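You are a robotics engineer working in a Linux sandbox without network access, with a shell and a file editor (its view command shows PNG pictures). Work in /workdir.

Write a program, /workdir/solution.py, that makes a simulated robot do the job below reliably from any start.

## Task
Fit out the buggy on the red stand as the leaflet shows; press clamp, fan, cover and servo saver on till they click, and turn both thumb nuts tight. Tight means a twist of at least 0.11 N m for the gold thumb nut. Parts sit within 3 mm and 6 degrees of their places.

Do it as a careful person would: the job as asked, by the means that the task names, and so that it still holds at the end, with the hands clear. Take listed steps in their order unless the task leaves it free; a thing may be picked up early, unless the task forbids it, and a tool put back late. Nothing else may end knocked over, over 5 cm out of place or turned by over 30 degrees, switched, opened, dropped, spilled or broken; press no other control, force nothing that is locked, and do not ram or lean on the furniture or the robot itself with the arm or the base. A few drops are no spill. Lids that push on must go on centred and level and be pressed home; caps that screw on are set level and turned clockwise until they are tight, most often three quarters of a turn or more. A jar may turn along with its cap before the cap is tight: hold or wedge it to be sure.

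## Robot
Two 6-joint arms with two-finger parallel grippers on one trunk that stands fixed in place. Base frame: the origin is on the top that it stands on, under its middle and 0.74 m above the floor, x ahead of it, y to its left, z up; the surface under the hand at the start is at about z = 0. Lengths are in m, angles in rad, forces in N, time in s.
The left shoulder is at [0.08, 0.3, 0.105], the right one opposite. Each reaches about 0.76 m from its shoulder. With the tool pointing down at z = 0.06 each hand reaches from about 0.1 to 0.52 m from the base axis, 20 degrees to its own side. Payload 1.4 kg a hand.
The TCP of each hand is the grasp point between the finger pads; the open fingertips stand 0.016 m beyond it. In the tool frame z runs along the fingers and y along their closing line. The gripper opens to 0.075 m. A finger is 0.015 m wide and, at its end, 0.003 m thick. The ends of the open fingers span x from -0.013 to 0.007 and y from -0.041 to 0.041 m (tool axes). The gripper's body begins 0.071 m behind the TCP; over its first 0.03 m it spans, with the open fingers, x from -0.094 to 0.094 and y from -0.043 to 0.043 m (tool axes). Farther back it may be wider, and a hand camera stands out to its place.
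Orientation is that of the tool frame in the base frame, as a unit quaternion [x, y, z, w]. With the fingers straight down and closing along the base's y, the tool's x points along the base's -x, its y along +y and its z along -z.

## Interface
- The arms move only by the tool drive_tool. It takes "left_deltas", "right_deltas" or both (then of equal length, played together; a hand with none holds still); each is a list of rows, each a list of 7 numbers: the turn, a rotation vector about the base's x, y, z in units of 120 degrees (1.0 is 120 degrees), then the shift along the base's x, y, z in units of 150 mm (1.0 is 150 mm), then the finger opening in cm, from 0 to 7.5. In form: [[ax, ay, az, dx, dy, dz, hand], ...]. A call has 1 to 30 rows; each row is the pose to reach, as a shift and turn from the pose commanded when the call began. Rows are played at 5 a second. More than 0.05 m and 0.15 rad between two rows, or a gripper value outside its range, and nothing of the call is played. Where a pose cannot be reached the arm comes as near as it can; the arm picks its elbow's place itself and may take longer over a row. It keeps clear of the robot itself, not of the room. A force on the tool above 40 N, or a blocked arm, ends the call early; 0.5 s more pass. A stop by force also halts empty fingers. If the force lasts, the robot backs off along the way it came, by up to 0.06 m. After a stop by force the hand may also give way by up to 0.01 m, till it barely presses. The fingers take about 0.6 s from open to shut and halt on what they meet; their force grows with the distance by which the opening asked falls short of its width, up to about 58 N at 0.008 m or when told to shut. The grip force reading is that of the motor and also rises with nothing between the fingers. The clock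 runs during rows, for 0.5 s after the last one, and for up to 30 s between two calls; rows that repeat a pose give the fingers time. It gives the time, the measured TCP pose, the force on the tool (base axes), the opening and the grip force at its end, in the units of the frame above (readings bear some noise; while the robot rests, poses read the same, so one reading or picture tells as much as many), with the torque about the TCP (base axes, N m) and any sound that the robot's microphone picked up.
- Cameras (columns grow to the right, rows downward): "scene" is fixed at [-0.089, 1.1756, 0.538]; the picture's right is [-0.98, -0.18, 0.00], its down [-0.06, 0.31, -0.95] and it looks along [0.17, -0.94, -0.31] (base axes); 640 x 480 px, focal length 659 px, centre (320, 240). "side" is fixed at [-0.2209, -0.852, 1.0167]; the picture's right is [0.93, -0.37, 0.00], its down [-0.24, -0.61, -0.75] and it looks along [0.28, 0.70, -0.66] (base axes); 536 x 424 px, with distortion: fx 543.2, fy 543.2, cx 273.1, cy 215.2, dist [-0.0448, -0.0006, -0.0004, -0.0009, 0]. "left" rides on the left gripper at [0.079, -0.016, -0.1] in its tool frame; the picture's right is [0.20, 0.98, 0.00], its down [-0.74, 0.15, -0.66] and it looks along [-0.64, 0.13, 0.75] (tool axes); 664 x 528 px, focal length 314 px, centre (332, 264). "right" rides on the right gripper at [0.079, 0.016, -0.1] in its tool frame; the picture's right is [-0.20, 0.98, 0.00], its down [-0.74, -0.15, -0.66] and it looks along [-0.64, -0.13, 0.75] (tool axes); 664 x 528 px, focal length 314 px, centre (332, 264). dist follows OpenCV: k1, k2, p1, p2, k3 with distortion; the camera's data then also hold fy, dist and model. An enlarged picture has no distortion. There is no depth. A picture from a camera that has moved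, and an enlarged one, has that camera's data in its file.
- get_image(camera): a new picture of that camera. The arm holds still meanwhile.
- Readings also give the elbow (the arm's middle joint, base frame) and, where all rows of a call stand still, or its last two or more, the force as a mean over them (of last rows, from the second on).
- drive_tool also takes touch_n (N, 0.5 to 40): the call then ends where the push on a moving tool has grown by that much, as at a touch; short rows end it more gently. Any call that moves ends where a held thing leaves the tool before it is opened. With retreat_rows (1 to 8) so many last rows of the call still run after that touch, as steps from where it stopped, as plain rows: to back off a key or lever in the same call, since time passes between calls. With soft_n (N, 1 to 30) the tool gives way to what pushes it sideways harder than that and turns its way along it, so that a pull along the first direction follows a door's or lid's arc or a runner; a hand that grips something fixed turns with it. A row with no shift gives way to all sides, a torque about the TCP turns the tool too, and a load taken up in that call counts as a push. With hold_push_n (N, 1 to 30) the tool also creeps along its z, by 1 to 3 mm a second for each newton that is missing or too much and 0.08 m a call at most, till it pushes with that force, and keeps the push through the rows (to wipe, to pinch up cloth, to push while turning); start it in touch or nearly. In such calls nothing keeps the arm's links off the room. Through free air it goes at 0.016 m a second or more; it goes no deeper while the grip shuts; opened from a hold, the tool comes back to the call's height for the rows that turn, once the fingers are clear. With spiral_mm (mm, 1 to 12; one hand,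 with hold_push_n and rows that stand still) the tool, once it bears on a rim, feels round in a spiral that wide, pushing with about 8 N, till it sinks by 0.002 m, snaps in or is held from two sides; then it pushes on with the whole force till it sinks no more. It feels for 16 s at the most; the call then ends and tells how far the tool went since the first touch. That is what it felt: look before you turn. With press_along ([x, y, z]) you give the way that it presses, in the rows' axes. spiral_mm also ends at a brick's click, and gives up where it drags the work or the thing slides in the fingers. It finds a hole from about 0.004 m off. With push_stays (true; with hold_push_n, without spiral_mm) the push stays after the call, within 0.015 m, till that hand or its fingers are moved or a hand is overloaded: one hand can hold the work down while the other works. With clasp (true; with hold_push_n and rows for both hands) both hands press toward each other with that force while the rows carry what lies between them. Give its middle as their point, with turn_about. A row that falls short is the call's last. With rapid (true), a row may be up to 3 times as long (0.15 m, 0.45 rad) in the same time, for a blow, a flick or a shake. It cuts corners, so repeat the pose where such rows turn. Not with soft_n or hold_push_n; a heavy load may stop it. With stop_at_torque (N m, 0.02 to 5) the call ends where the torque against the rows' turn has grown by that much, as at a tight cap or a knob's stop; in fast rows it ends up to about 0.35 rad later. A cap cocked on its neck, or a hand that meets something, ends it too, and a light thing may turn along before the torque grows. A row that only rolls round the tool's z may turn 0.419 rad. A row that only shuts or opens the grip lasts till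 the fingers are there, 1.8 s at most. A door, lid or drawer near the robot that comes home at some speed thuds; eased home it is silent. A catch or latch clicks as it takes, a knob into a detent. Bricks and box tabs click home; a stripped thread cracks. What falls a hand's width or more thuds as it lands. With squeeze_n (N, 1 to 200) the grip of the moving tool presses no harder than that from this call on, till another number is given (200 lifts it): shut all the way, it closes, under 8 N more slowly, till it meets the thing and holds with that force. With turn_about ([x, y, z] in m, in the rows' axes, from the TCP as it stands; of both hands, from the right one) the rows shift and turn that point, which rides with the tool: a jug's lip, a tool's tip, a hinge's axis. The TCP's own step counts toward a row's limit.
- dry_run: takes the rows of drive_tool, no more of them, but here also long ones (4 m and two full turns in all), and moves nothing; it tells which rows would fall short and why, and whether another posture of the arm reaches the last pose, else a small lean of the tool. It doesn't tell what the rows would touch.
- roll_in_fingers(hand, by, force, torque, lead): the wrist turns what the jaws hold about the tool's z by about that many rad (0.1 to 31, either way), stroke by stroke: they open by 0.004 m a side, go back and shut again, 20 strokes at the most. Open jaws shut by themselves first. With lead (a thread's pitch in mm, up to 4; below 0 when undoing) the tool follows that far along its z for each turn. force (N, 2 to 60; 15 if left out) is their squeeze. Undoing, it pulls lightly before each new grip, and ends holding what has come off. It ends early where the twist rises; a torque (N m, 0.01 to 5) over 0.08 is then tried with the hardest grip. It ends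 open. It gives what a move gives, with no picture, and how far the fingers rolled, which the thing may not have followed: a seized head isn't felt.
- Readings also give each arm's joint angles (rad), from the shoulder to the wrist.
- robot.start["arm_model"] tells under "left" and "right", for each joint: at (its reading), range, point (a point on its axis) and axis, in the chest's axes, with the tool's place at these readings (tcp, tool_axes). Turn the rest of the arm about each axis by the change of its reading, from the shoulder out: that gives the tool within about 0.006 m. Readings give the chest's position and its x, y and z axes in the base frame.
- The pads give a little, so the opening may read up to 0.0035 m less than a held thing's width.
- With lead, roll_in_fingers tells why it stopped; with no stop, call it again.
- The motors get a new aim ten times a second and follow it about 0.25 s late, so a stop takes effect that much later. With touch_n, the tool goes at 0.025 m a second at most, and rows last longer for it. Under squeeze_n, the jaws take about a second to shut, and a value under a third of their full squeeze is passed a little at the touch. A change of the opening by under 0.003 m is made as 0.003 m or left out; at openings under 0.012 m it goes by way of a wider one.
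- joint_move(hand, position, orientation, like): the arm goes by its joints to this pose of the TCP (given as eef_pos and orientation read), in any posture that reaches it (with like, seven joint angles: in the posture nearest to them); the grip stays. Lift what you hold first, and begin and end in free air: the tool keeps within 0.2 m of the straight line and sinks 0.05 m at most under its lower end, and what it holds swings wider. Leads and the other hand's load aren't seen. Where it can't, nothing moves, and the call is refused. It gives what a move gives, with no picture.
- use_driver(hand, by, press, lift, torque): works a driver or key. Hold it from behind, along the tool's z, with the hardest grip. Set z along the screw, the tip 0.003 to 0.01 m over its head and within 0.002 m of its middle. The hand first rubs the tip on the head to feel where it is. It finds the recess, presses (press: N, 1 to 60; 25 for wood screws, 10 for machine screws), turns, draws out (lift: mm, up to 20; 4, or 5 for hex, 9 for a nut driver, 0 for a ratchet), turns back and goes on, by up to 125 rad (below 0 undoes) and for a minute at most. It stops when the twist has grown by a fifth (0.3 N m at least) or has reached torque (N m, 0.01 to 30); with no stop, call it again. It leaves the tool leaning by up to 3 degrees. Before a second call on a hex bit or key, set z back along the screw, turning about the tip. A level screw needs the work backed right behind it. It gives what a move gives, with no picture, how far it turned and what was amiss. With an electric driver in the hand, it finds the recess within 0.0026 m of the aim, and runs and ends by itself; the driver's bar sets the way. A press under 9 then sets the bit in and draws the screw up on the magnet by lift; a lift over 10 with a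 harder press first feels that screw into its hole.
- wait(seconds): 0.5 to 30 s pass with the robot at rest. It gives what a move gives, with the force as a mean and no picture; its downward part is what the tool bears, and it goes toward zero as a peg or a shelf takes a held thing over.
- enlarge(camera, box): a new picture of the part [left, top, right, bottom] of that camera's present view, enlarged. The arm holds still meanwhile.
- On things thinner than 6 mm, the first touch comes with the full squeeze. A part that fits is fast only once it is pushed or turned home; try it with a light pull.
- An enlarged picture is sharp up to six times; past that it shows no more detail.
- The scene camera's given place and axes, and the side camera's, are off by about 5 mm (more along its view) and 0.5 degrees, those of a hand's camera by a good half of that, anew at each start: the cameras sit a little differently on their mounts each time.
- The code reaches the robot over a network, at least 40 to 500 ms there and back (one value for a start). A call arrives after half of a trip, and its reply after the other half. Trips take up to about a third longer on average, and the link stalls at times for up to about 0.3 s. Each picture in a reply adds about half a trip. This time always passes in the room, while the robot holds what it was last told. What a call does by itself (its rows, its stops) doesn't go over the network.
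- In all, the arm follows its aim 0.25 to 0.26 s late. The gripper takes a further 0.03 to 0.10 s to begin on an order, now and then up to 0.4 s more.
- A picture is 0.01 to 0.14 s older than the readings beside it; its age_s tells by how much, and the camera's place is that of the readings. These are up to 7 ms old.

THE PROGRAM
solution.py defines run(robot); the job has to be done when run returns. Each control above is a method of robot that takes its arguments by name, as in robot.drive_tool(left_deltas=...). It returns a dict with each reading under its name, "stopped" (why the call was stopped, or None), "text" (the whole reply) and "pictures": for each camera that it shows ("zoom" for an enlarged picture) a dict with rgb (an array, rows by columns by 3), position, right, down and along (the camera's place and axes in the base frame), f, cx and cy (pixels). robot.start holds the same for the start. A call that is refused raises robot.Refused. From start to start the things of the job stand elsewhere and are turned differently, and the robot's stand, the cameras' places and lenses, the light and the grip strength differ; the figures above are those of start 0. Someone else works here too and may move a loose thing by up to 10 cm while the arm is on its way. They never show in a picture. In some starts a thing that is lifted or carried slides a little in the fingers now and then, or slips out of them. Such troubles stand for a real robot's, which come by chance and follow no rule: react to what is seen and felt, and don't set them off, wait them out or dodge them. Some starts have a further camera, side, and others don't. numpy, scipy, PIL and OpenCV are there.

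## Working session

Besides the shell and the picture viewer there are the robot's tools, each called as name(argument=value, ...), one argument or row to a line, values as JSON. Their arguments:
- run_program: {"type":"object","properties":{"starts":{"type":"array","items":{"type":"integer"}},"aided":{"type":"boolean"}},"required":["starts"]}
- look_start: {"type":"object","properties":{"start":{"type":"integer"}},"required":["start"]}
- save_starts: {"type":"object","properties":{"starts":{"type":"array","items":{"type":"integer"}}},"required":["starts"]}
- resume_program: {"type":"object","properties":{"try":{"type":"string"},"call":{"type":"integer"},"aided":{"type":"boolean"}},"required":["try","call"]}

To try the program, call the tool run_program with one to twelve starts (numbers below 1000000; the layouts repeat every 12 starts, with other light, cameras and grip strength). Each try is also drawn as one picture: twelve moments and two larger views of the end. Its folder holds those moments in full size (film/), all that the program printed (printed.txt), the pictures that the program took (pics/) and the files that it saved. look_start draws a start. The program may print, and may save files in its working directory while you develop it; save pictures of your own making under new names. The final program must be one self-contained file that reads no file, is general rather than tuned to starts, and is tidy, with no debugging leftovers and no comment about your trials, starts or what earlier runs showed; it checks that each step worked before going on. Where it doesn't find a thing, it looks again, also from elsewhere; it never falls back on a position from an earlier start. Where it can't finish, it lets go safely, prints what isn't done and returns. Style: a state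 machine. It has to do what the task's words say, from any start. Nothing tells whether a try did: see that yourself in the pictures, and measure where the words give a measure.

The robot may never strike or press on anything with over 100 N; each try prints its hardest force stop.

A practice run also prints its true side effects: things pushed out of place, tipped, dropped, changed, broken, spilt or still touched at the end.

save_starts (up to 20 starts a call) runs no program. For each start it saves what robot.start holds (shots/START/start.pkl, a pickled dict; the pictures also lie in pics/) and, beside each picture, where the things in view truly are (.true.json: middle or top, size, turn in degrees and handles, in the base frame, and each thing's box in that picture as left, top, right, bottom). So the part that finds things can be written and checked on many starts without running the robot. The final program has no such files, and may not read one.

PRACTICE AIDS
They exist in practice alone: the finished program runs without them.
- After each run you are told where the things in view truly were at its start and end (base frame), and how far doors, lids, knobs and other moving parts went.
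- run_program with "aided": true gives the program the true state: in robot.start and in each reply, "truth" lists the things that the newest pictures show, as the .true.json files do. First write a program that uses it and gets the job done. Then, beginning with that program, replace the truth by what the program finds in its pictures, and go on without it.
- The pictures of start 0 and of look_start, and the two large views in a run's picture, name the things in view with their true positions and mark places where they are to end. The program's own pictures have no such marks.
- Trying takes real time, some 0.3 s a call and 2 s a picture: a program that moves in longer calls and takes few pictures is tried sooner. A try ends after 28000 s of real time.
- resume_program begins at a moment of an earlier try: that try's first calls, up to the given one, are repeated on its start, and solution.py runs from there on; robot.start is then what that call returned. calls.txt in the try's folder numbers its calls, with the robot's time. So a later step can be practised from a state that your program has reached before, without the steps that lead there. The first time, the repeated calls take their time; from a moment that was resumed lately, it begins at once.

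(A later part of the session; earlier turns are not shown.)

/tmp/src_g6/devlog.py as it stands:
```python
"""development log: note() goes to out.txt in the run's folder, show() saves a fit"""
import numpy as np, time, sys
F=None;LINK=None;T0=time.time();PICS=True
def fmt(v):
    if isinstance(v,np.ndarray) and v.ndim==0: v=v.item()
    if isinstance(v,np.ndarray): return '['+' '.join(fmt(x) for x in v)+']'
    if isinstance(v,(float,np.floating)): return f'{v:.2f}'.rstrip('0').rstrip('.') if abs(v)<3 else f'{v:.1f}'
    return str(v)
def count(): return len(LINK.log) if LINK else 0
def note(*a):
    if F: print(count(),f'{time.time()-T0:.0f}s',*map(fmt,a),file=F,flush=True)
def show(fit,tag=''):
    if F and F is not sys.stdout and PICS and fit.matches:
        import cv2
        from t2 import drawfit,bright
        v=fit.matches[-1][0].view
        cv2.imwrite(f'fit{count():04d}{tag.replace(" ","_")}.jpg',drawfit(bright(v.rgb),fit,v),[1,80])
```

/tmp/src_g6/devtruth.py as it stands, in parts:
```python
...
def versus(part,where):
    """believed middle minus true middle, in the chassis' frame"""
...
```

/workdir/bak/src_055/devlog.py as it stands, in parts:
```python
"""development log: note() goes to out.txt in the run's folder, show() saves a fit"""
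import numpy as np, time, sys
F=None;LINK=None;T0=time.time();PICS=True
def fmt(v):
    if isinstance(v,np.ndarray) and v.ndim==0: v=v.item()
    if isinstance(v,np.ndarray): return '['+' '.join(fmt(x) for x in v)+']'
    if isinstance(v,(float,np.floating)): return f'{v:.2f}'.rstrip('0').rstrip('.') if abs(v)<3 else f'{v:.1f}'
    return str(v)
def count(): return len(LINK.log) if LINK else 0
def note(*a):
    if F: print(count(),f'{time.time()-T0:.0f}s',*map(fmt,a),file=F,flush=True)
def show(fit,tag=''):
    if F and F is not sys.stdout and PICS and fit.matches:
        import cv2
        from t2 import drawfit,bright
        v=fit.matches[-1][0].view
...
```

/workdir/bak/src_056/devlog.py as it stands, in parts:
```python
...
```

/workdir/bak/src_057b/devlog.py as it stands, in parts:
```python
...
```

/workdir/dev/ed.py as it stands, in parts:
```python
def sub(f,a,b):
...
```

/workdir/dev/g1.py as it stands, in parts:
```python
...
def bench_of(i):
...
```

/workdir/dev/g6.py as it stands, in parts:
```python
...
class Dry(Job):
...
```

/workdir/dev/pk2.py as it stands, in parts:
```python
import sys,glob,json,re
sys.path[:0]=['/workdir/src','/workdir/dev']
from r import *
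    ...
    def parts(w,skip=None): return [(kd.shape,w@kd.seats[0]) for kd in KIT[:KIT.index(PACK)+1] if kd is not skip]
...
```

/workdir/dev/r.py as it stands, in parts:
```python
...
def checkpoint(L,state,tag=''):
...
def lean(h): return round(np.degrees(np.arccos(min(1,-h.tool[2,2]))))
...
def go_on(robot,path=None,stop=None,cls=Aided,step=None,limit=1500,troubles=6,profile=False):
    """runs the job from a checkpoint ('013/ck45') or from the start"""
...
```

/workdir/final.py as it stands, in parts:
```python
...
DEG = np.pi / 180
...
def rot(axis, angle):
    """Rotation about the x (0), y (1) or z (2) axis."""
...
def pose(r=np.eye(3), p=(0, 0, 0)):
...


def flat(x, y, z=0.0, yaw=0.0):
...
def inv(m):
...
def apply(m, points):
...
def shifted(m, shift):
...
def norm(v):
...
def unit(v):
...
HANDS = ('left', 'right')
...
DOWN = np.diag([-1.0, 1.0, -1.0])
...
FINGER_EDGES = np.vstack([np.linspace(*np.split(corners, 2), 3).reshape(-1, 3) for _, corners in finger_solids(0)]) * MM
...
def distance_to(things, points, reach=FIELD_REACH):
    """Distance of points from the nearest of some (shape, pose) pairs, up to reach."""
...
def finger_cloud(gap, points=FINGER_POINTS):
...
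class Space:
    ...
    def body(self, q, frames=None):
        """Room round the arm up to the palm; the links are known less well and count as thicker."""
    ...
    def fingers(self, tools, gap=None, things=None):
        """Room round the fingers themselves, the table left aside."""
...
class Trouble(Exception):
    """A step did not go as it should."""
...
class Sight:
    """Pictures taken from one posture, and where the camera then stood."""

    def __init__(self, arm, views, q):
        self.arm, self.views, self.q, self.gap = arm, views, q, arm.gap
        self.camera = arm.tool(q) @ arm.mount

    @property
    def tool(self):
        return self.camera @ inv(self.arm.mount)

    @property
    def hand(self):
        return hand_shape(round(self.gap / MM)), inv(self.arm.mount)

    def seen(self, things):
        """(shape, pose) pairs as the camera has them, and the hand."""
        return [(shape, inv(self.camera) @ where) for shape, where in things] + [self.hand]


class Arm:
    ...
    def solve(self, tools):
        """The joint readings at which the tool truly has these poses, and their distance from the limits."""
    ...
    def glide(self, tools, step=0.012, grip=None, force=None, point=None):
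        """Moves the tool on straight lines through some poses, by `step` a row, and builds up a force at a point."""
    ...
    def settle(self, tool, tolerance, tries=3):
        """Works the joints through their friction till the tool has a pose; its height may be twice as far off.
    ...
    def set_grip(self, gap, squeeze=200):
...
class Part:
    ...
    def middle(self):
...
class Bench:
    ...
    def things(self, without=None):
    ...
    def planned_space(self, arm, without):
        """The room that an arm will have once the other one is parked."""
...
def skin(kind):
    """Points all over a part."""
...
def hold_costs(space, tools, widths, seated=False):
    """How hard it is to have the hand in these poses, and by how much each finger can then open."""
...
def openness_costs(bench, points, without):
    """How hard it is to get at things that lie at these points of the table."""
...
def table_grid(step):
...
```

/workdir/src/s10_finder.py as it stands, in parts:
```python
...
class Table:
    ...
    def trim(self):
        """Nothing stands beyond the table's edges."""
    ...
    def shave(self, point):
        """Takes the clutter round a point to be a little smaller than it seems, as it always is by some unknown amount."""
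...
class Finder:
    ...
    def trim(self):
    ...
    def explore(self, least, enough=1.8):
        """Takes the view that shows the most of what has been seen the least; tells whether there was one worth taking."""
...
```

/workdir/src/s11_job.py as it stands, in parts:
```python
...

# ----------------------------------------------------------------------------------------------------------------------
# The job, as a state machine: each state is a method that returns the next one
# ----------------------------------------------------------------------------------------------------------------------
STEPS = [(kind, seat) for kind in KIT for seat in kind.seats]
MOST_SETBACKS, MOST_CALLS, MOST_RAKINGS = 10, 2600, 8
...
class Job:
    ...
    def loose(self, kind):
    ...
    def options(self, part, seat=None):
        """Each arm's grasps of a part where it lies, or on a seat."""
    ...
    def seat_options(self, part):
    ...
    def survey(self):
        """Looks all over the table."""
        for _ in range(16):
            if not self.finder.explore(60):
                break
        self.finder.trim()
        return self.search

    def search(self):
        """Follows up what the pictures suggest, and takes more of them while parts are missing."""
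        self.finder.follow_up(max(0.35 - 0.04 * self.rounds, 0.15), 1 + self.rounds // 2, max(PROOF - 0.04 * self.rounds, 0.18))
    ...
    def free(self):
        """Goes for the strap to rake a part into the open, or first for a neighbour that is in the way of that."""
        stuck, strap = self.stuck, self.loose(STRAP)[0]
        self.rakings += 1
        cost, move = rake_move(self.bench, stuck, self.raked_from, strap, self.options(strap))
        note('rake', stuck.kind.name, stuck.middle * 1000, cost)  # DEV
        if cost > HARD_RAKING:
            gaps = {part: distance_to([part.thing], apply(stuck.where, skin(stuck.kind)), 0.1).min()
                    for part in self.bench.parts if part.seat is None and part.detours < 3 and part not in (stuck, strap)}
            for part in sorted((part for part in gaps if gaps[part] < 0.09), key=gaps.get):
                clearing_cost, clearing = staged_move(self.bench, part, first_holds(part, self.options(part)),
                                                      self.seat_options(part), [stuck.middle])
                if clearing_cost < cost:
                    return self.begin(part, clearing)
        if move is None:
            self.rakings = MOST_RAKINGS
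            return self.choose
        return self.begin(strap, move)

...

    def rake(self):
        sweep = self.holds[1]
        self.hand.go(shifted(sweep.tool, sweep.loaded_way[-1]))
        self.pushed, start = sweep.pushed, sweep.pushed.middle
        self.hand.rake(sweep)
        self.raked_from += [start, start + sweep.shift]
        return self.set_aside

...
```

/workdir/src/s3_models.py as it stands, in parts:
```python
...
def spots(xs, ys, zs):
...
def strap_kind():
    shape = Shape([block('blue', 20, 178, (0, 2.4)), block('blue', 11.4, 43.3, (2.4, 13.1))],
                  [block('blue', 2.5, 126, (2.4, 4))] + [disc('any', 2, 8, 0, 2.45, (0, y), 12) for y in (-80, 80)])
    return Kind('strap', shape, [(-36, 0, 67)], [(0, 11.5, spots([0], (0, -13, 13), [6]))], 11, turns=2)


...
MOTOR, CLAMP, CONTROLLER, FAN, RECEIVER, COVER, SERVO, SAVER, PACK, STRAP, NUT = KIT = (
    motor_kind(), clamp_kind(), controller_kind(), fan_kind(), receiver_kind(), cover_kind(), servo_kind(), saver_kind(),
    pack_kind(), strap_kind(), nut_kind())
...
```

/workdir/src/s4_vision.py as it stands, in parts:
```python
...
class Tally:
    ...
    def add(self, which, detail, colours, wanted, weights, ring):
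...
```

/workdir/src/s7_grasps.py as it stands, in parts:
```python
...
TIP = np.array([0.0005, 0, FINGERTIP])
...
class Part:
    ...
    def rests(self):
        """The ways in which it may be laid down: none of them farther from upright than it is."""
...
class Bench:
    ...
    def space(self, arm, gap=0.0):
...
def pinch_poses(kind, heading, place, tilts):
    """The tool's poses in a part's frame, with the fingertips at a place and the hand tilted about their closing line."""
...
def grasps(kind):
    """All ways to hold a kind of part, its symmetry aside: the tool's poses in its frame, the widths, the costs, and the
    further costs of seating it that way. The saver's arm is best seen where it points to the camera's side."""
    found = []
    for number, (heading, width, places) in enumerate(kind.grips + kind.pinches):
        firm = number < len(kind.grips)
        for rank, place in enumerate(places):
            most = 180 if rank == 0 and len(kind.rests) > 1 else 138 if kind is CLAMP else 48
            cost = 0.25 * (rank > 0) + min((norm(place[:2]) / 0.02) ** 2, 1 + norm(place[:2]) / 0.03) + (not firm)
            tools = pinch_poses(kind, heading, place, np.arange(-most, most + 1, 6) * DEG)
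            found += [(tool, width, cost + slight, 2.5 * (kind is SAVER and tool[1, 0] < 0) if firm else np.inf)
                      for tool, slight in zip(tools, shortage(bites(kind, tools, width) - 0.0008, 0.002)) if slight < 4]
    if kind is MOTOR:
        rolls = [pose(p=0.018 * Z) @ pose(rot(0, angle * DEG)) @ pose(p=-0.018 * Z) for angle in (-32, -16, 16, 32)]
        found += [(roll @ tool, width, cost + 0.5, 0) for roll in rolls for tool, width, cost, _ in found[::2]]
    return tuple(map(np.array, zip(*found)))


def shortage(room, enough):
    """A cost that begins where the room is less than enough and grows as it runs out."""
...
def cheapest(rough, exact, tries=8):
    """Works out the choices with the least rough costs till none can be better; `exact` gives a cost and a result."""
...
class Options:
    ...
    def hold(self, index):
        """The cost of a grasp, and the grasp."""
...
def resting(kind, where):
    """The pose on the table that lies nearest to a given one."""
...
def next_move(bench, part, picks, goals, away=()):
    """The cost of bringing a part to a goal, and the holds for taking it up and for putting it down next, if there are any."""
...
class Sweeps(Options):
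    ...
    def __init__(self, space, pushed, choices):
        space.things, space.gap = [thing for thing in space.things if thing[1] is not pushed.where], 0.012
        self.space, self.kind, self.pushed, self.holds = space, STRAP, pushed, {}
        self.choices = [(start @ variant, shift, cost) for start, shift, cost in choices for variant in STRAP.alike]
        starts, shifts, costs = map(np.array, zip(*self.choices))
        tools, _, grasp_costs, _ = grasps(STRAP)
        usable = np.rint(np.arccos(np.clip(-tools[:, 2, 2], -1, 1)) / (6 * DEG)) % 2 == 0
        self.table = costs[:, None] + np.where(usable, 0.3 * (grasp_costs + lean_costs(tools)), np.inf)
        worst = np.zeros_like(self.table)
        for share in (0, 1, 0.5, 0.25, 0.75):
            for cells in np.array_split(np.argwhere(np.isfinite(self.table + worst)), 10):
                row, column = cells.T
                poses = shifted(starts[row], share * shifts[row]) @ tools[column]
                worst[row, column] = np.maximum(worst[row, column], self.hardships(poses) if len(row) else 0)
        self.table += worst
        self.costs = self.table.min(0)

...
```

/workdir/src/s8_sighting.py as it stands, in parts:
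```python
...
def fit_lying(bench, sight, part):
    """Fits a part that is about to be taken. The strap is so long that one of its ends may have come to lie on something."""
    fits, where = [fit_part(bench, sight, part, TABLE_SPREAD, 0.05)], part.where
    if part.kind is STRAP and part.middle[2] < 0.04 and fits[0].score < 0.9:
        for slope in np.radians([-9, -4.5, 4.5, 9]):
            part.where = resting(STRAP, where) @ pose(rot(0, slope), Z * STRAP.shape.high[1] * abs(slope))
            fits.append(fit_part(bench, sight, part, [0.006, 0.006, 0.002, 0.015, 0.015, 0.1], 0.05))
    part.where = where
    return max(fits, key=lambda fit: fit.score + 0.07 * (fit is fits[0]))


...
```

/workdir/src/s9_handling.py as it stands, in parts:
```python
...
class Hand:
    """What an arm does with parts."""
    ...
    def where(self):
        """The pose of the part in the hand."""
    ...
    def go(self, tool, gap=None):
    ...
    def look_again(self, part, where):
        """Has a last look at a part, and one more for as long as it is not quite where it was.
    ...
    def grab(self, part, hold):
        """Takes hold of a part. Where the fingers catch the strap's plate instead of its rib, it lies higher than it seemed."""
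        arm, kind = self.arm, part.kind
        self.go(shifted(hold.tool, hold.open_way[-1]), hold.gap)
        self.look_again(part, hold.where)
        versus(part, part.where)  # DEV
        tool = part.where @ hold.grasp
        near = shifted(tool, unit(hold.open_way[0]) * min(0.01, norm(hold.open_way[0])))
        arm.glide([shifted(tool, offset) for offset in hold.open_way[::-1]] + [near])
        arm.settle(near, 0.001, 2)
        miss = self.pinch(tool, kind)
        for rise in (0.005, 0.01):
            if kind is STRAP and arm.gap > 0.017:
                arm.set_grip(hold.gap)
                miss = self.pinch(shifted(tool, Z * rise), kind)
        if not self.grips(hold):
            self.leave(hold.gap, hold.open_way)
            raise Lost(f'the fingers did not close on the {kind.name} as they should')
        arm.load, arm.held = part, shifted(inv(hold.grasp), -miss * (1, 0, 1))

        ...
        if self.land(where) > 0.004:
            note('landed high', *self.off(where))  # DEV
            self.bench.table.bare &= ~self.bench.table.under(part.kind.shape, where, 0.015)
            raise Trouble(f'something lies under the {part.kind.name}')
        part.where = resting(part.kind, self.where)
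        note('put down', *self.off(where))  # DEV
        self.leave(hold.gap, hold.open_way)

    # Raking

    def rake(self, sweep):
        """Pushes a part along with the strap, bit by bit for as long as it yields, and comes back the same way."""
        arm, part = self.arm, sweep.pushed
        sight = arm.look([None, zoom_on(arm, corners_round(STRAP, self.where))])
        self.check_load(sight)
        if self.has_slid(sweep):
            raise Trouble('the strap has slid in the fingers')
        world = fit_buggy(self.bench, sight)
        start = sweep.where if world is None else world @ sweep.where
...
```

```bash
cd /workdir && cat > /tmp/e.py <<'E'
import sys;sys.path.insert(0,'/workdir/dev')
from ed import sub
sub('s3_models.py',"""[(0, 11.5, spots([0], (0, -13, 13), [6]))], 11, turns=2)""","""[(0, 11.5, spots([0], (0, -13, 13), [6]))], 11, turns=2,
                sides=[X + 0.4 * Z, -X + 0.4 * Z], pinches=[(90, 43.3, spots([0], [0], [4.5]))])""")
sub('s7_grasps.py',"""            most = 180 if rank == 0 and len(kind.rests) > 1 else 138 if kind is CLAMP else 48
            cost = 0.25 * (rank > 0) + min((norm(place[:2]) / 0.02) ** 2, 1 + norm(place[:2]) / 0.03) + (not firm)
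            tools = pinch_poses(kind, heading, place, np.arange(-most, most + 1, 6) * DEG)
""","""            turns_over = rank == 0 and len(kind.rests) > 1 and not (firm and kind is STRAP)
            most = 180 if turns_over else 138 if kind is CLAMP else 48
            cost = 0.25 * (rank > 0) + min((norm(place[:2]) / 0.02) ** 2, 1 + norm(place[:2]) / 0.03) + (not firm)
            tools = pinch_poses(kind, heading, place, np.arange(-most, most + 1, 6) * DEG)
            if kind is STRAP and not firm:
                room = distance_to([(kind.shape, np.eye(4))], apply(tools, finger_cloud(width + 0.004))).min(-1)
                tools, cost = tools[room > 0.0005], cost + 2
""")
sub('s7_grasps.py',"""        tools, _, grasp_costs, _ = grasps(STRAP)
        usable = np.rint(np.arccos(np.clip(-tools[:, 2, 2], -1, 1)) / (6 * DEG)) % 2 == 0
""","""        tools, _, grasp_costs, seating_costs = grasps(STRAP)
        usable = (np.rint(np.arccos(np.clip(-tools[:, 2, 2], -1, 1)) / (6 * DEG)) % 2 == 0) & np.isfinite(seating_costs)
""")
sub('s9_handling.py',"if kind is STRAP and arm.gap > 0.017:","if kind is STRAP and hold.width < 0.017 < arm.gap:")
E
python /tmp/e.py; sed -n 122,140p src/s8_sighting.py
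cat > dev/q1.py <<'E'
from g6 import *
T,W,C,S=grasps(STRAP);print(len(T),[(round(np.degrees(np.arctan2(t[0,2],-t[2,2]))),round(c,1),(apply(t,TIP)*1000).round().tolist()) for t,w,c in zip(T,W,C) if w>.02])
print(STRAP.rests.round(3))
def test(x,y,yaw,L=2):
    b=bench_of(L);B=inv(BB(L))
    if L==2:
        p=[p for p in b.parts if p.kind is SERVO][0];p.where=B@flat(.119,.061)
    for k,s in STEPS[:5]:
        p=[p for p in b.parts if p.kind is k][0];p.where=p.seat=s
    strap=[p for p in b.parts if p.kind is STRAP][0];strap.where=B@flat(x,y,0,yaw*DEG)@STRAP.rests[1]
    j=Dry.__new__(Dry);j.bench=b;t=time.time()
    picks=j.options(strap)
    print(x,y,yaw,'rib points',(BB(L)@strap.where)[:3,2].round(2),[(np.isfinite(o.costs).sum(),round(o.costs.min(),1),round(cheapest(o.costs,o.hold)[0],1)) for o in picks])
    for n in range(3):
        c,m=next_move(b,strap,j.options(strap),j.seat_options(strap))
        if not m: print('  none');break
        print('  ',round(c,1),m[0].arm.hand,round(m[0].cost,1),lean(m[0]),m[0].width,'>',round(m[1].cost,1),lean(m[1]),m[1].seated,'up',round(m[1].where[2,2],2),round(time.time()-t))
        if m[1].seated: break
        strap.where=resting(STRAP,m[1].where)
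for a in eval(sys.argv[1]): test(*a)
E
cd dev; (python q1.py "[(.068,-.167,86),(.068,-.167,-94)]" > /tmp/o1 &  python q1.py "[(.2,-.24,0),(.2,-.24,90),(.2,-.24,180),(.2,-.24,270)]" | tail -n +17 > /tmp/o2; wait); cat /tmp/o1 /tmp/o2
```

```text
    middle, fits, shaded = pose(part.where[:3, :3].T, shape.middle), [], shaded or part.kind is NUT

    def fitted(start, near=guess):
        return Fit([view], shape, near, covariance_in(middle, spread), others, (view.f * 0.015, 8, 5), start, shaded)

    for yaw in (0, -6, 6, -12, 12) + SAVER_SPINS[2:] * (part.kind is SAVER) if search and part.kind is not NUT else (0,):
        start = guess @ middle @ flat(0, 0, 0, yaw * DEG) @ inv(middle)
        fits.append(fitted(best_shift(view, shape, start, others, view.f * search)[0] if search else start))
        if fits[-1].score > 0.8:
            break
    fit = max(fits, key=lambda fit: fit.score)
    if search and part.kind in (STRAP, PACK):
        slides = np.arange(0.007, 0.03 if fit.score > 0.85 else 0.075, 0.007)
        fits += [fitted(start, start) for start in fit.where @ flat(0, np.r_[slides, -slides])]
        fit = max(fits, key=lambda other: other.score + 0.01 * (other is fit))
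    note('part', part.kind.name, fit.score, fit.points, (sight.camera @ fit.where - part.where)[:3, 3] * 1000, turn_of((sight.camera @ fit.where @ inv(part.where))[:3, :3]) / DEG); show(fit, 'p')  # DEV
    return fit


78 [(96, np.float64(3.0), [0.0, 0.0, 10.0]), (90, np.float64(3.0), [0.0, 0.0, 10.0]), (84, np.float64(3.0), [0.0, 0.0, 10.0]), (78, np.float64(3.0), [0.0, 0.0, 10.0]), (72, np.float64(3.0), [0.0, 0.0, 10.0]), (66, np.float64(3.0), [0.0, 0.0, 10.0]), (60, np.float64(3.0), [0.0, 0.0, 9.0]), (54, np.float64(3.0), [0.0, 0.0, 9.0]), (48, np.float64(3.0), [0.0, 0.0, 9.0]), (42, np.float64(3.0), [0.0, 0.0, 8.0]), (36, np.float64(3.0), [0.0, 0.0, 8.0]), (30, np.float64(3.0), [0.0, 0.0, 7.0]), (24, np.float64(3.0), [0.0, 0.0, 7.0]), (18, np.float64(3.0), [0.0, 0.0, 6.0]), (12, np.float64(3.0), [0.0, 0.0, 6.0]), (6, np.float64(3.0), [0.0, 0.0, 5.0]), (0, np.float64(3.0), [0.0, 0.0, 5.0]), (-6, np.float64(3.0), [0.0, 0.0, 5.0]), (-12, np.float64(3.0), [0.0, 0.0, 6.0]), (-18, np.float64(3.0), [0.0, 0.0, 6.0]), (-24, np.float64(3.0), [0.0, 0.0, 7.0]), (-30, np.float64(3.0), [0.0, 0.0, 7.0]), (-36, np.float64(3.0), [0.0, 0.0, 8.0]), (-42, np.float64(3.0), [0.0, 0.0, 8.0]), (-48, np.float64(3.0), [0.0, 0.0, 9.0]), (-54, np.float64(3.0), [0.0, 0.0, 9.0]), (-60, np.float64(3.0), [0.0, 0.0, 9.0])]
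[[[ 1.     0.     0.     0.   ]
  [ 0.     1.     0.     0.   ]
  [ 0.     0.     1.     0.   ]
  [ 0.     0.     0.     1.   ]]

 [[-0.371  0.     0.928 -0.006]
  [ 0.     1.    -0.     0.   ]
  [-0.928  0.    -0.371  0.01 ]
  [ 0.     0.     0.     1.   ]]

 [[-0.371 -0.    -0.928  0.006]
  [-0.     1.    -0.     0.   ]
  [ 0.928  0.    -0.371  0.01 ]
  [ 0.     0.     0.     1.   ]]]
0.068 -0.167 86 rib points [ 0.06  0.93 -0.37] [(np.int64(0), np.float64(inf), inf), (np.int64(0), np.float64(inf), inf)]
  none
0.068 -0.167 -94 rib points [-0.06 -0.93 -0.37] [(np.int64(0), np.float64(inf), inf), (np.int64(0), np.float64(inf), inf)]
  none
  none
0.2 -0.24 90 rib points [ 0.    0.93 -0.37] [(np.int64(0), np.float64(inf), inf), (np.int64(0), np.float64(inf), inf)]
  none
0.2 -0.24 180 rib points [-0.93  0.   -0.37] [(np.int64(0), np.float64(inf), inf), (np.int64(0), np.float64(inf), inf)]
  none
0.2 -0.24 270 rib points [-0.   -0.93 -0.37] [(np.int64(0), np.float64(inf), inf), (np.int64(0), np.float64(inf), inf)]
  none
```

```bash
cd /workdir/dev && cat > q2.py <<'E'
from g6 import *
T,W,C,S=grasps(STRAP)
b=bench_of(2);B=inv(BB(2));strap=[p for p in b.parts if p.kind is STRAP][0]
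strap.where=B@flat(.3,-.3,0,0)@STRAP.rests[1]
for a in b.arms.values():
  sp=b.planned_space(a,strap)
  for v in STRAP.alike:
    t=strap.where@v@T[W>.02];q,m=a.solve(t)
    print(a.hand,'lean',np.degrees(np.arccos(-t[:,2,2])).round()[[0,2,4,6,-1]],'margin',m[[0,2,4,6,-1]],'tip',apply(t,finger_cloud(.0433,FINGER_EDGES))[...,2].min(-1)[[0,2,4,6,-1]],'body',sp.body(q)[[0,2,4,6,-1]],'fing',sp.fingers(t,.05)[[0,2,4,6,-1]],hold_costs(sp,t,.0433)[0][[0,2,4,6,-1]])
E
python q2.py; python q1.py "[(.3,-.3,0),(.3,-.3,90),(.3,-.3,180),(.3,-.3,270)]" | tail -n +16
```

```text
left lean [ 16.  28.  40.  52. 172.] margin [-3.2396 -3.6783 -4.1243 -4.5701 -3.8465] tip [ 0.005   0.0039  0.003  -0.0174 -0.0814] body [ 0.0011 -0.0147 -0.0355 -0.0428 -0.2003] fing [-0.004 -0.004 -0.004 -0.004 -0.004] [inf inf inf inf inf]
left lean [152. 164. 176. 172.  52.] margin [-3.3346 -3.7217 -4.0887 -4.4278 -4.0123] tip [-0.103  -0.0913 -0.0753 -0.0694  0.0024] body [-0.2052 -0.2029 -0.1952 -0.1824 -0.0352] fing [-0.004 -0.004 -0.004 -0.004 -0.004] [inf inf inf inf inf]
right lean [ 16.  28.  40.  52. 172.] margin [ 0.3612  0.159  -0.0414 -0.2384 -1.1185] tip [ 0.005   0.0039  0.003  -0.0174 -0.0814] body [-0.014  -0.0511 -0.052  -0.052  -0.3013] fing [-0.004 -0.004 -0.004 -0.004 -0.004] [inf inf inf inf inf]
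right lean [152. 164. 176. 172.  52.] margin [-1.75   -1.7464 -1.7471 -1.4581 -1.0826] tip [-0.103  -0.0913 -0.0753 -0.0694  0.0024] body [-0.289  -0.3003 -0.3001 -0.2886 -0.0441] fing [-0.004 -0.004 -0.004 -0.004 -0.004] [inf inf inf inf inf]
0.3 -0.3 0 rib points [ 0.93 -0.   -0.37] [(np.int64(0), np.float64(inf), inf), (np.int64(0), np.float64(inf), inf)]
  none
0.3 -0.3 90 rib points [ 0.    0.93 -0.37] [(np.int64(0), np.float64(inf), inf), (np.int64(0), np.float64(inf), inf)]
  none
0.3 -0.3 180 rib points [-0.93  0.   -0.37] [(np.int64(0), np.float64(inf), inf), (np.int64(0), np.float64(inf), inf)]
  none
0.3 -0.3 270 rib points [-0.   -0.93 -0.37] [(np.int64(0), np.float64(inf), inf), (np.int64(0), np.float64(inf), inf)]
  none
```

```bash
cd /workdir/dev && cat > q2.py <<'E'
from g6 import *
T,W,C,S=grasps(STRAP);L=int(sys.argv[1]);rnd=np.random.default_rng(L)
b=bench_of(L);strap=[p for p in b.parts if p.kind is STRAP][0]
for k,s in STEPS[:9]:
    p=[p for p in b.parts if p.kind is k][0];p.where=p.seat=s
g=table_grid(.025);g=g[openness_costs(b,g,strap)<.5];j=Dry.__new__(Dry);j.bench=b
for n in range(5):
    for _ in range(50):
        p=g[rnd.integers(len(g))];strap.where=flat(*p[:2],0,rnd.uniform(0,6.3))@STRAP.rests[1]
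        if distance_to(b.things(strap),apply(strap.where,skin(STRAP))).min()>.01: break
    t=time.time();out=f'{L} {apply(BB(L),p)[:2].round(2)} rib {(BB(L)@strap.where)[:2,2].round(1)}'
    for n in range(3):
        c,m=next_move(b,strap,j.options(strap),j.seat_options(strap))
        if not m: out+=' none';break
        out+=f' | {m[0].arm.hand[0]} {m[0].cost:.1f}/{lean(m[0])} w{m[0].width*1000:.0f} > {m[1].cost:.1f}/{lean(m[1])} {m[1].seated} up {m[1].where[2,2]:.2f} {time.time()-t:.0f}s'
        if m[1].seated: break
        strap.where=resting(STRAP,m[1].where)
    print(out,flush=True)
E
nproc; for L in 2 5 7 10; do python q2.py $L > /tmp/o$L & done; wait; cat /tmp/o2 /tmp/o5 /tmp/o7 /tmp/o10
```

```text
2
2 [0.27 0.31] rib [-0.3  0.9] | l 5.0/40 w43 > 5.7/47 False up 0.91 5s | l 0.1/0 w12 > 0.0/0 True up 1.00 5s
2 [ 0.32 -0.19] rib [ 0.4 -0.8] none
2 [ 0.47 -0.24] rib [-0.1 -0.9] none
2 [0.45 0.34] rib [0.9 0.3] none
2 [ 0.45 -0.21] rib [-0.1  0.9] none
5 [0.25 0.44] rib [ 0.3 -0.9] none
5 [0.45 0.46] rib [-0.9 -0.1] none
5 [0.47 0.26] rib [0.9 0.3] none
5 [ 0.47 -0.06] rib [-0.7  0.6] none
5 [0.15 0.14] rib [0.9 0.3] none
7 [0.22 0.59] rib [ 0.7 -0.5] | l 17.3/40 w43 > 5.7/47 False up 0.91 5s | l 0.0/0 w12 > 0.0/0 True up 1.00 5s
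7 [0.12 0.51] rib [ 0.2 -0.9] none
7 [0.22 0.56] rib [-0.3  0.9] none
7 [0.1  0.59] rib [ 0.4 -0.8] none
7 [ 0.12 -0.06] rib [ 0.3 -0.9] none
10 [0.42 0.34] rib [ 0.5 -0.8] none
10 [0.12 0.04] rib [-0.9 -0.1] none
10 [ 0.42 -0.21] rib [0.6 0.7] none
10 [ 0.05 -0.11] rib [ 0.5 -0.8] none
10 [0.42 0.34] rib [-0.5  0.8] | l 5.0/40 w43 > 5.9/47 False up 0.91 4s | l 0.5/0 w12 > 0.0/0 True up 1.00 5s
```

```bash
cd /workdir && cp bak/src_057b/s7_grasps.py bak/src_057b/s9_handling.py bak/src_057b/s3_models.py src/ && cat > /tmp/e.py <<'E'
import sys;sys.path.insert(0,'/workdir/dev')
from ed import sub
sub('s3_models.py',"""[(0, 11.5, spots([0], (0, -13, 13), [6]))], 11, turns=2)""","""[(0, 11.5, spots([0], (0, -13, 13), [6]))], 11, turns=2,
                sides=[X + 0.4 * Z, -X + 0.4 * Z])""")
sub('s7_grasps.py',"most = 180 if rank == 0 and len(kind.rests) > 1 else","most = 180 if rank == 0 and len(kind.rests) > 1 and kind is not STRAP else")
sub('s7_grasps.py',"""# ----------------------------------------------------------------------------------------------------------------------
# Moves: straight""","""def toppling_stroke(space, strap):
    \"\"\"The best stroke of the shut fingers against the upper edge of a strap that lies on its side, after its cost.

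    It is a run of tool poses: high above the start, at the start, at the end and above the end.
    \"\"\"
    way, turns = unit(-strap.where[:3, 2] * (1, 1, 0)), np.arange(24) * 15 * DEG
    r = (rot(2, turns)[:, None] @ DOWN @ rot(1, np.arange(-2, 3) * 15 * DEG)).reshape(-1, 3, 3)
    tips = strap.middle * (1, 1, 0) + strap.where[:3, 1] * [[-0.033], [0], [0.033]] + Z * 0.008
    offsets = np.array([0.05 * Z - 0.028 * way, -0.028 * way, 0.017 * way, 0.05 * Z + 0.017 * way])
    strokes = (pose(p=tips[:, None, None] + offsets) @ pose(r, -r @ TIP)[:, None]).reshape(-1, 4, 4, 4)
    rooms = space.fingers(strokes[:, 1], 0.0, things=[strap.thing])
    costs = hold_costs(space, strokes, 0.0)[0].max(1) + shortage(rooms - 0.002, 0.008)
    return costs.min(), strokes[costs.argmin()]


# ----------------------------------------------------------------------------------------------------------------------
# Moves: straight""")
sub('s9_handling.py',"""    # Raking

""","""    def topple(self, part, stroke):
        \"\"\"Tips a part over with the shut fingers.\"\"\"
        arm, where = self.arm, part.where
        self.go(stroke[0], 0.03)
        self.look_again(part, where)
        stroke = shifted(stroke, part.middle - apply(where, part.kind.shape.middle))
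        arm.set_grip(0.002)
        arm.glide(list(stroke[:2]), 0.008)
        arm.settle(stroke[1], 0.001, 2)
        arm.glide([stroke[2]], 0.004)
        arm.glide([stroke[3]], 0.008)

    # Raking

""")
sub('s11_job.py',"""            return self.search
        for part in sum(""","""            return self.search
        if STRAP in self.wanted and self.loose(STRAP)[0].where[2, 2] < 0.9:
            return self.topple
        for part in sum(""")
sub('s11_job.py',"""        stuck, strap = self.stuck, self.loose(STRAP)[0]
        self.rakings += 1
""","""        stuck, strap = self.stuck, self.loose(STRAP)[0]
        if strap.where[2, 2] < 0.9:
            return self.topple
        self.rakings += 1
""")
sub('s11_job.py',"""    def rake(self):
""","""    def topple(self):
        \"\"\"Tips the strap, which has fallen on its side, back onto its underside.\"\"\"
        self.part, self.hand = self.loose(STRAP)[0], None
        strokes = {arm: toppling_stroke(self.bench.planned_space(arm, self.part), self.part) for arm in self.bench.arms.values()}
        arm = min(strokes, key=lambda arm: strokes[arm][0])
        note('TOPPLE', arm.hand, strokes[arm][0])  # DEV
        if np.isinf(strokes[arm][0]):
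            self.bench.table.shave(self.part.middle)
            raise Trouble('there is no way to set the strap upright')
        self.hand = Hand(self.bench, arm)
        self.hand.topple(self.part, strokes[arm][1])
        arm.failures.append(strokes[arm][1][1])
        self.pushed, self.hand, self.part = self.part, None, None
        return self.follow

    def rake(self):
""")
E
python /tmp/e.py; grep -n "def fingers" -A14 src/s5_planning.py; grep -n "def finger_cloud" -A6 src/s5_planning.py
cat > dev/q2.py <<'E'
from g6 import *
L=int(sys.argv[1]);rnd=np.random.default_rng(L)
b=bench_of(L);strap=[p for p in b.parts if p.kind is STRAP][0]
for k,s in STEPS[:5]:
    p=[p for p in b.parts if p.kind is k][0];p.where=p.seat=s
g=table_grid(.025);g=g[openness_costs(b,g,strap)<1.5];j=Dry.__new__(Dry);j.bench=b
for n in range(7):
    for _ in range(50):
        p=g[rnd.integers(len(g))];strap.where=flat(*p[:2],0,rnd.uniform(0,6.3))@STRAP.rests[1]
        if distance_to(b.things(strap),apply(strap.where,skin(STRAP))).min()>.01: break
    if L==2 and n==0: strap.where=inv(BB(2))@flat(.068,-.167,0,86*DEG)@STRAP.rests[1]
    t=time.time();out=f'{L} {apply(BB(L),strap.middle)[:2].round(2)} rib {(BB(L)@strap.where)[:2,2].round(1)}'
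    for a in b.arms.values():
        c,s=toppling_stroke(b.planned_space(a,strap),strap);out+=f' {a.hand} {c:.1f} lean {np.degrees(np.arccos(min(1,-s[0,2,2]))):.0f} at {apply(inv(strap.where)@s[1],TIP)[1]*1000:.0f}'
    print(out,round(time.time()-t,1),flush=True)
E
cd dev; for L in 2 5 7 10; do python q2.py $L > /tmp/o$L 2>&1 & done; wait; cat /tmp/o2 /tmp/o5 /tmp/o7 /tmp/o10
```

```text
93:    def fingers(self, tools, gap=None, things=None):
94-        """Room round the fingers themselves, the table left aside."""
95-        cloud = finger_cloud(self.gap if gap is None else gap, self.outline)
96-        return distance_to(self.things if things is None else things, apply(tools, cloud), 0.02).min(-1)
97-
98-    def all(self, q):
99-        """Room for travelling."""
100-        frames = self.arm.frames(q)
101-        room = np.minimum(self.body(q, frames), self.room(placed(frames[6], finger_spheres(self.gap))) + 0.003)
102-        if self.load is not None:
103-            load = placed(frames[6], self.load)
104-            links = np.concatenate([placed(frames[k], spheres) for k, spheres in LINK_SPHERES[:2]], -2)
105-            room = np.min([room, self.room(load), sphere_gap(load, self.other) - 0.01, sphere_gap(load, links)], 0)
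106-        return room
107-
40:def finger_cloud(gap, points=FINGER_POINTS):
41-    one = points + Y * gap / 2
42-    return np.vstack([one, one * (1, -1, 1)])
43-
44-
45-@functools.lru_cache(maxsize=40)
46-def finger_spheres(gap):
2 [ 0.07 -0.17] rib [0.1 0.9] left inf lean 30 at -33 right 6.6 lean 30 at 33 1.3
2 [ 0.42 -0.09] rib [-0.7 -0.6] left inf lean 30 at -33 right 0.3 lean 15 at 33 1.4
2 [ 0.47 -0.24] rib [-0.1 -0.9] left inf lean 30 at -33 right 0.1 lean 0 at -33 0.7
2 [0.47 0.36] rib [0.9 0.3] left 0.0 lean 0 at -33 right inf lean 30 at -33 1.2
2 [ 0.5  -0.21] rib [-0.1  0.9] left inf lean 30 at -33 right 0.2 lean 0 at 33 1.1
2 [ 0.07 -0.14] rib [0.4 0.9] left 1.1 lean 30 at 0 right 0.0 lean 0 at 0 2.8
2 [0.15 0.06] rib [ 0.7 -0.6] left 0.0 lean 0 at -33 right 0.0 lean 0 at -33 3.8
5 [0.17 0.19] rib [ 0.3 -0.9] left 0.0 lean 0 at -33 right 1.1 lean 30 at -33 3.4
5 [0.47 0.44] rib [-0.9 -0.1] left 0.0 lean 0 at -33 right inf lean 30 at -33 1.2
5 [0.47 0.14] rib [0.9 0.3] left 0.0 lean 0 at 0 right inf lean 30 at -33 1.3
5 [ 0.5  -0.06] rib [-0.7  0.6] left 7.1 lean 30 at 0 right 0.3 lean 15 at 33 0.8
5 [ 0.3  -0.09] rib [-0.5 -0.8] left 0.0 lean 0 at -33 right 0.0 lean 0 at -33 2.4
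5 [0.25 0.51] rib [0.1 0.9] left 0.0 lean 0 at -33 right inf lean 30 at -33 1.9
5 [0.45 0.44] rib [-0.7  0.6] left 0.0 lean 0 at -33 right inf lean 30 at -33 1.1
7 [0.1  0.61] rib [ 0.7 -0.5] left 0.0 lean 0 at -33 right inf lean 30 at -33 1.7
7 [0.32 0.51] rib [ 0.2 -0.9] left 0.0 lean 0 at 33 right inf lean 30 at -33 1.2
7 [0.37 0.56] rib [-0.3  0.9] left 0.0 lean 0 at -33 right inf lean 30 at -33 1.7
7 [0.47 0.06] rib [ 0.7 -0.7] left 1.1 lean 30 at -33 right 1.1 lean 30 at -33 0.9
7 [0.3  0.59] rib [ 0.4 -0.8] left 0.0 lean 0 at -33 right inf lean 30 at -33 1.9
7 [ 0.12 -0.06] rib [ 0.3 -0.9] left 0.0 lean 0 at -33 right 0.0 lean 0 at -33 3.3
7 [0.35 0.01] rib [-0.3  0.9] left 0.0 lean 0 at -33 right 0.0 lean 0 at 0 2.1
10 [0.37 0.31] rib [0.2 0.9] left 0.0 lean 0 at -33 right inf lean 30 at -33 1.7
10 [0.37 0.36] rib [ 0.5 -0.8] left 0.0 lean 0 at -33 right inf lean 30 at -33 1.5
10 [0.42 0.09] rib [-0.9 -0.1] left 0.0 lean 0 at -33 right 1.2 lean 30 at 33 1.9
10 [ 0.37 -0.19] rib [0.6 0.7] left inf lean 30 at -33 right 0.0 lean 0 at -33 1.9
10 [0.35 0.26] rib [-0.8  0.4] left 0.0 lean 0 at -33 right inf lean 30 at -33 2.0
10 [-0.03  0.11] rib [ 0.4 -0.8] left 0.0 lean 0 at 33 right 0.8 lean 15 at 33 1.8
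10 [0.37 0.36] rib [-0.5  0.8] left 0.0 lean 0 at -33 right inf lean 30 at -33 1.4
```

```bash
cd /workdir && cat > /tmp/e.py <<'E'
import sys;sys.path.insert(0,'/workdir/dev')
from ed import sub
sub('s7_grasps.py',"[[-0.033], [0], [0.033]]","[[-0.038], [0.038]]")
sub('s8_sighting.py',"if part.kind is STRAP and part.middle[2] < 0.04 and fits","if part.kind is STRAP and part.middle[2] < 0.04 and not part.tumbled and fits")
sub('s7_grasps.py',"""    @property
    def rests(self):""","""    @property
    def tumbled(self):
        return self.where[2, 2] < 0.9

    @property
    def rests(self):""")
sub('s11_job.py',"if STRAP in self.wanted and self.loose(STRAP)[0].where[2, 2] < 0.9:","if kind is STRAP and self.loose(STRAP)[0].tumbled and self.rakings < MOST_RAKINGS:")
sub('s11_job.py',"        if strap.where[2, 2] < 0.9:\n","        if strap.tumbled:\n")
sub('s11_job.py',"""        self.part, self.hand = self.loose(STRAP)[0], None
""","""        self.part, self.hand, self.rakings = self.loose(STRAP)[0], None, self.rakings + 1
""")
E
python /tmp/e.py; cat dev/stub.py; sed -n '75,100p' dev/r.py | cut -c1-200; cat dev/dry.py | head -30; python dev/build.py /tmp/final.py && echo built
```

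```text
import sys;sys.path.insert(0,'/workdir/dev')
from r import *
def run(robot): go_on(robot,limit=3300,troubles=10)
        job.resumed=1;mend(job);job.link=L
        if step is not None: job.step=step
    else: L=LogLink(robot);job=cls(L);name='locate'
    cls.stop=staticmethod(stop) if stop else None;L.limit=limit;job.troubles=troubles;cv2.setNumThreads(1)
    if profile:
        import cProfile;pr=cProfile.Profile();pr.enable()
    try: job.run(getattr(job,name))
    except Exception: traceback.print_exc(file=devlog.F)
    finally:
        L.save();note('END cpu',time.process_time(),'step',job.step)
        if profile: pr.dump_stats('prof.bin')
    return job
"""runs solution.py against a start's saved readings till its first call, to catch slips of the pen"""
import sys,os,pickle
i=sys.argv[1];os.makedirs(f'/tmp/dry_start{i}',exist_ok=True);os.chdir(f'/tmp/dry_start{i}')
class R:
    Refused=KeyError;start=pickle.load(open(f'/workdir/shots/{int(i)%12}/start.pkl','rb'))
    def __getattr__(s,n): print('first call:',n);sys.stdout.flush();os._exit(0)
g={};exec(open('/workdir/solution.py').read(),g);g['run'](R());print(open('out.txt').read() if os.path.exists('out.txt') else '')
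unused global COVER
unused global _
undefined set()
3389 lines; longer than 130: []
built
```

```bash
cd /workdir && cat > solution.py <<'E'
import sys;sys.path.insert(0,'/workdir/dev')
from r import *
class T(Aided):
    marks=()
    def survey(s):
        for k,seat in STEPS[:5]: p=Part(k,seat);p.seat=seat;s.bench.parts.append(p)
        s.step=5;s.finder.fallen.add(STRAP);s.wanted=[STRAP]
        for _ in range(7):
            if not s.finder.explore(60): break
        s.finder.trim();return s.search
    def choose(s):
        p=s.loose(STRAP)[0];note('STRAP',p.where[2,:3],p.middle*1000);versus(p,p.where);print('strap',p.where[2,:3],[t for t in devlog.LINK.truth if 'strap' in t['name']])
        s.n=getattr(s,'n',0)+1
        if s.n==1: checkpoint(devlog.LINK,(s.__dict__,'choose'),'choose')
        return s.topple if p.tumbled and s.n<4 else None
def run(robot):
    pics={}
    for h in HANDS: r=robot.get_image(camera=h);pics[h]=r['pictures'][h]
    robot.start={**r,'pictures':pics}
    go_on(robot,cls=T,limit=600,troubles=3)
E
```

```text
(no output)
```

resume_program(
  try="057_start182",
  call=517,
  aided=true,
)

```text
start 182: the program crashed; ended at 1256 s after 2 calls; force stops 0; side effects: none; picture: runs/058_start182/film.png
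truly, at the start (base frame, m): silver buggy motor middle [0.51, -0.198, 0.018], turned 6.0 degrees; orange speed controller middle [0.37, 0.212, 0.012], turned -88.0 degrees; purple receiver middle [0.411, 0.029, 0.008], turned -6.0 degrees; red banded servo middle [0.305, 0.271, 0.021], turned 104.0 degrees; long stick pack middle [0.249, -0.122, 0.012], turned 34.0 degrees; blue battery strap middle [0.235, -0.237, 0.007], turned -17.0 degrees; red finned motor clamp middle [0.372, -0.17, 0.013], turned 90.0 degrees; black cooling fan middle [0.296, 0.189, 0.006], turned 7.0 degrees; clear receiver cover middle [0.362, 0.132, 0.01], turned -166.0 degrees; white servo saver middle [0.12, -0.069, 0.006], turned -152.0 degrees; gold thumb nut middle [0.061, -0.07, 0.006], turned -77.0 degrees; gold thumb nut middle [0.044, 0.109, 0.006], turned 3.0 degrees; club address label middle [0.45, -0.358, 0.075], turned -90.0 degrees; label feeder middle [0.476, -0.358, 0.038], turned -90.0 degrees; front right buggy wheel middle [0.357, 0.175, 0.062], turned to -0.0 degrees (shut 0.0, open 360.0); boxed shocks middle [0.292, -0.32, 0.011], turned -90.0 degrees
truly, at the end (base frame, m): silver buggy motor middle [0.304, -0.024, 0.063], turned 0.0 degrees; orange speed controller middle [0.302, 0.028, 0.055], turned 90.0 degrees; purple receiver middle [0.302, 0.076, 0.051], turned -91.0 degrees; red banded servo middle [0.119, 0.061, 0.021], turned -70.0 degrees; long stick pack middle [0.249, -0.122, 0.012], turned 34.0 degrees; blue battery strap middle [0.068, -0.167, 0.008], turned 176.0 degrees; red finned motor clamp middle [0.3, -0.023, 0.077], turned 90.0 degrees; black cooling fan middle [0.302, 0.028, 0.069], turned 0.0 degrees; clear receiver cover middle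 [0.362, 0.132, 0.01], turned -166.0 degrees; white servo saver middle [0.12, -0.069, 0.006], turned -152.0 degrees; gold thumb nut middle [0.061, -0.07, 0.006], turned -77.0 degrees; gold thumb nut middle [0.044, 0.109, 0.006], turned 3.0 degrees; brown spares carton left bottom flap middle [0.2, -0.535, 0.008], turned to 0.0 degrees (shut 90.0, open 0.0); brown spares carton left wall middle [0.282, -0.535, 0.008], turned to 2.0 degrees (shut 90.0, open 0.0); brown spares carton front bottom flap middle [0.196, -0.565, 0.002], turned to 0.0 degrees (shut 90.0, open 0.0); boxed pinions middle [0.275, -0.398, 0.01], turned -90.0 degrees
truly, parts that move: front right buggy wheel turns from 0 (shut) to 360 (open) degrees: -0 at the start, -0 to -0 on the way, -0 at the end; front left buggy wheel turns from 0 (shut) to 360 (open) degrees: -0 at the start, -0 to -0 on the way, -0 at the end; rear right buggy wheel turns from 0 (shut) to 360 (open) degrees: -0 at the start, -0 to -0 on the way, -0 at the end; rear left buggy wheel turns from 0 (shut) to 360 (open) degrees: -0 at the start, -0 to -0 on the way, -0 at the end; brown spares carton left bottom flap turns from 90 (shut) to 0 (open) degrees: 0 at the start, 0 to 0 on the way, 0 at the end; brown spares carton left wall turns from 90 (shut) to 0 (open) degrees: 2 at the start, 2 to 2 on the way, 2 at the end; brown spares carton front bottom flap turns from 90 (shut) to 0 (open) degrees: 0 at the start, 0 to 0 on the way, 0 at the end
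Traceback (most recent call last):
  File "solution.py", line 20, in run
    go_on(robot,cls=T,limit=600,troubles=3)
    ~~~~~^^^^^^^^^^^^^^^^^^^^^^^^^^^^^^^^^^
  File "/workdir/dev/r.py", line 77, in go_on
    else: L=LogLink(robot);job=cls(L);name='locate'
                               ~~~^^^
  File "/workdir/src/s11_job.py", line 14, in __init__
    self.link, self.bench = link, Bench({hand: Arm(link, hand) for hand in HANDS})
                                               ~~~^^^^^^^^^^^^
  File "/workdir/src/s6_arm.py", line 84, in __init__
    self.stated_mount = inv(forward(hand, self.q)) @ camera_of(link.state['pictures'][hand])
                                          ^^^^^^
  File "/workdir/src/s6_arm.py", line 104, in q
    a, s = self.reading('joint angles'), -SIDE[self.hand]
           ~~~~~~~~~~~~^^^^^^^^^^^^^^^^
  File "/workdir/src/s6_arm.py", line 99, in reading
    return np.array(self.link.state[f'{self.hand}_{name}'], float)
                    ~~~~~~~~~~~~~~~^^^^^^^^^^^^^^^^^^^^^^^
KeyError: 'left_joint angles'
```

```bash
cd /workdir && sed -i "s/robot.start={\*\*r,'pictures':pics}/robot.start={**robot.wait(seconds=.5),'pictures':pics}/" solution.py && tail -4 solution.py
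```

```text
    pics={}
    for h in HANDS: r=robot.get_image(camera=h);pics[h]=r['pictures'][h]
    robot.start={**robot.wait(seconds=.5),'pictures':pics}
    go_on(robot,cls=T,limit=600,troubles=3)
```

resume_program(
  try="057_start182",
  call=517,
  aided=true,
)

```text
start 182: the program ran to its end; ended at 1582 s after 124 calls; force stops 0; side effects: none; picture: runs/059_start182/film.png
truly, at the start (base frame, m): silver buggy motor middle [0.51, -0.198, 0.018], turned 6.0 degrees; orange speed controller middle [0.37, 0.212, 0.012], turned -88.0 degrees; purple receiver middle [0.411, 0.029, 0.008], turned -6.0 degrees; red banded servo middle [0.305, 0.271, 0.021], turned 104.0 degrees; long stick pack middle [0.249, -0.122, 0.012], turned 34.0 degrees; blue battery strap middle [0.235, -0.237, 0.007], turned -17.0 degrees; red finned motor clamp middle [0.372, -0.17, 0.013], turned 90.0 degrees; black cooling fan middle [0.296, 0.189, 0.006], turned 7.0 degrees; clear receiver cover middle [0.362, 0.132, 0.01], turned -166.0 degrees; white servo saver middle [0.12, -0.069, 0.006], turned -152.0 degrees; gold thumb nut middle [0.061, -0.07, 0.006], turned -77.0 degrees; gold thumb nut middle [0.044, 0.109, 0.006], turned 3.0 degrees; club address label middle [0.45, -0.358, 0.075], turned -90.0 degrees; label feeder middle [0.476, -0.358, 0.038], turned -90.0 degrees; front right buggy wheel middle [0.357, 0.175, 0.062], turned to -0.0 degrees (shut 0.0, open 360.0); boxed shocks middle [0.292, -0.32, 0.011], turned -90.0 degrees
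truly, at the end (base frame, m): silver buggy motor middle [0.304, -0.024, 0.063], turned 0.0 degrees; orange speed controller middle [0.302, 0.028, 0.055], turned 90.0 degrees; purple receiver middle [0.302, 0.076, 0.051], turned -91.0 degrees; red banded servo middle [0.119, 0.061, 0.021], turned -70.0 degrees; long stick pack middle [0.249, -0.122, 0.012], turned 34.0 degrees; blue battery strap middle [0.067, -0.173, 0.008], turned -179.0 degrees; red finned motor clamp middle [0.3, -0.023, 0.077], turned 90.0 degrees; black cooling fan middle [0.302, 0.028, 0.069], turned 0.0 degrees; clear receiver cover middle [0.362, 0.132, 0.01], turned -166.0 degrees; white servo saver middle [0.12, -0.069, 0.006], turned -152.0 degrees; gold thumb nut middle [0.061, -0.07, 0.006], turned -77.0 degrees; gold thumb nut middle [0.044, 0.109, 0.006], turned 3.0 degrees; rear left buggy wheel middle [0.183, -0.085, 0.062], turned to -0.0 degrees (shut 0.0, open 360.0); boxed motor middle [0.195, -0.32, 0.02], turned -90.0 degrees; buggy chassis middle [0.27, 0.054, 0.076], turned -90.0 degrees; rear right buggy wheel middle [0.357, -0.085, 0.062], turned to -0.0 degrees (shut 0.0, open 360.0)
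truly, parts that move: front right buggy wheel turns from 0 (shut) to 360 (open) degrees: -0 at the start, -0 to -0 on the way, -0 at the end; brown spares carton left bottom flap turns from 90 (shut) to 0 (open) degrees: 0 at the start, 0 to 0 on the way, 0 at the end; brown spares carton left wall turns from 90 (shut) to 0 (open) degrees: 2 at the start, 2 to 2 on the way, 2 at the end; brown spares carton front bottom flap turns from 90 (shut) to 0 (open) degrees: 0 at the start, 0 to 0 on the way, 0 at the end; front left buggy wheel turns from 0 (shut) to 360 (open) degrees: -0 at the start, -0 to -0 on the way, -0 at the end; rear right buggy wheel turns from 0 (shut) to 360 (open) degrees: -0 at the start, -0 to -0 on the way, -0 at the end; rear left buggy wheel turns from 0 (shut) to 360 (open) degrees: -0 at the start, -0 to -0 on the way, -0 at the end; door lever turns from 0 (shut) to 40 (open) degrees: -0 at the start, -0 to -0 on the way, -0 at the end
strap [-0.9285  0.     -0.3714] [{'name': 'blue battery strap', 'centre': [0.068, -0.167, 0.008], 'size': [0.178, 0.02, 0.014], 'yaw': 176.0, 'tilt': 110, 'foot_top_z': [-0.004, 0.02]}]
strap [-0.9285  0.     -0.3714] [{'name': 'blue battery strap', 'centre': [0.067, -0.173, 0.008], 'size': [0.178, 0.02, 0.014], 'yaw': -179.0, 'tilt': 110, 'foot_top_z': [-0.004, 0.02]}]
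 1568 s: setback, as there is no way to set the strap upright
strap [-0.9285  0.     -0.3714] [{'name': 'blue battery strap', 'centre': [0.067, -0.173, 0.008], 'size': [0.178, 0.02, 0.014], 'yaw': -179.0, 'tilt': 110, 'foot_top_z': [-0.004, 0.02]}]
 1574 s: setback, as there is no way to set the strap upright
strap [-0.9285  0.     -0.3714] [{'name': 'blue battery strap', 'centre': [0.067, -0.173, 0.008], 'size': [0.178, 0.02, 0.014], 'yaw': -179.0, 'tilt': 110, 'foot_top_z': [-0.004, 0.02]}]
```

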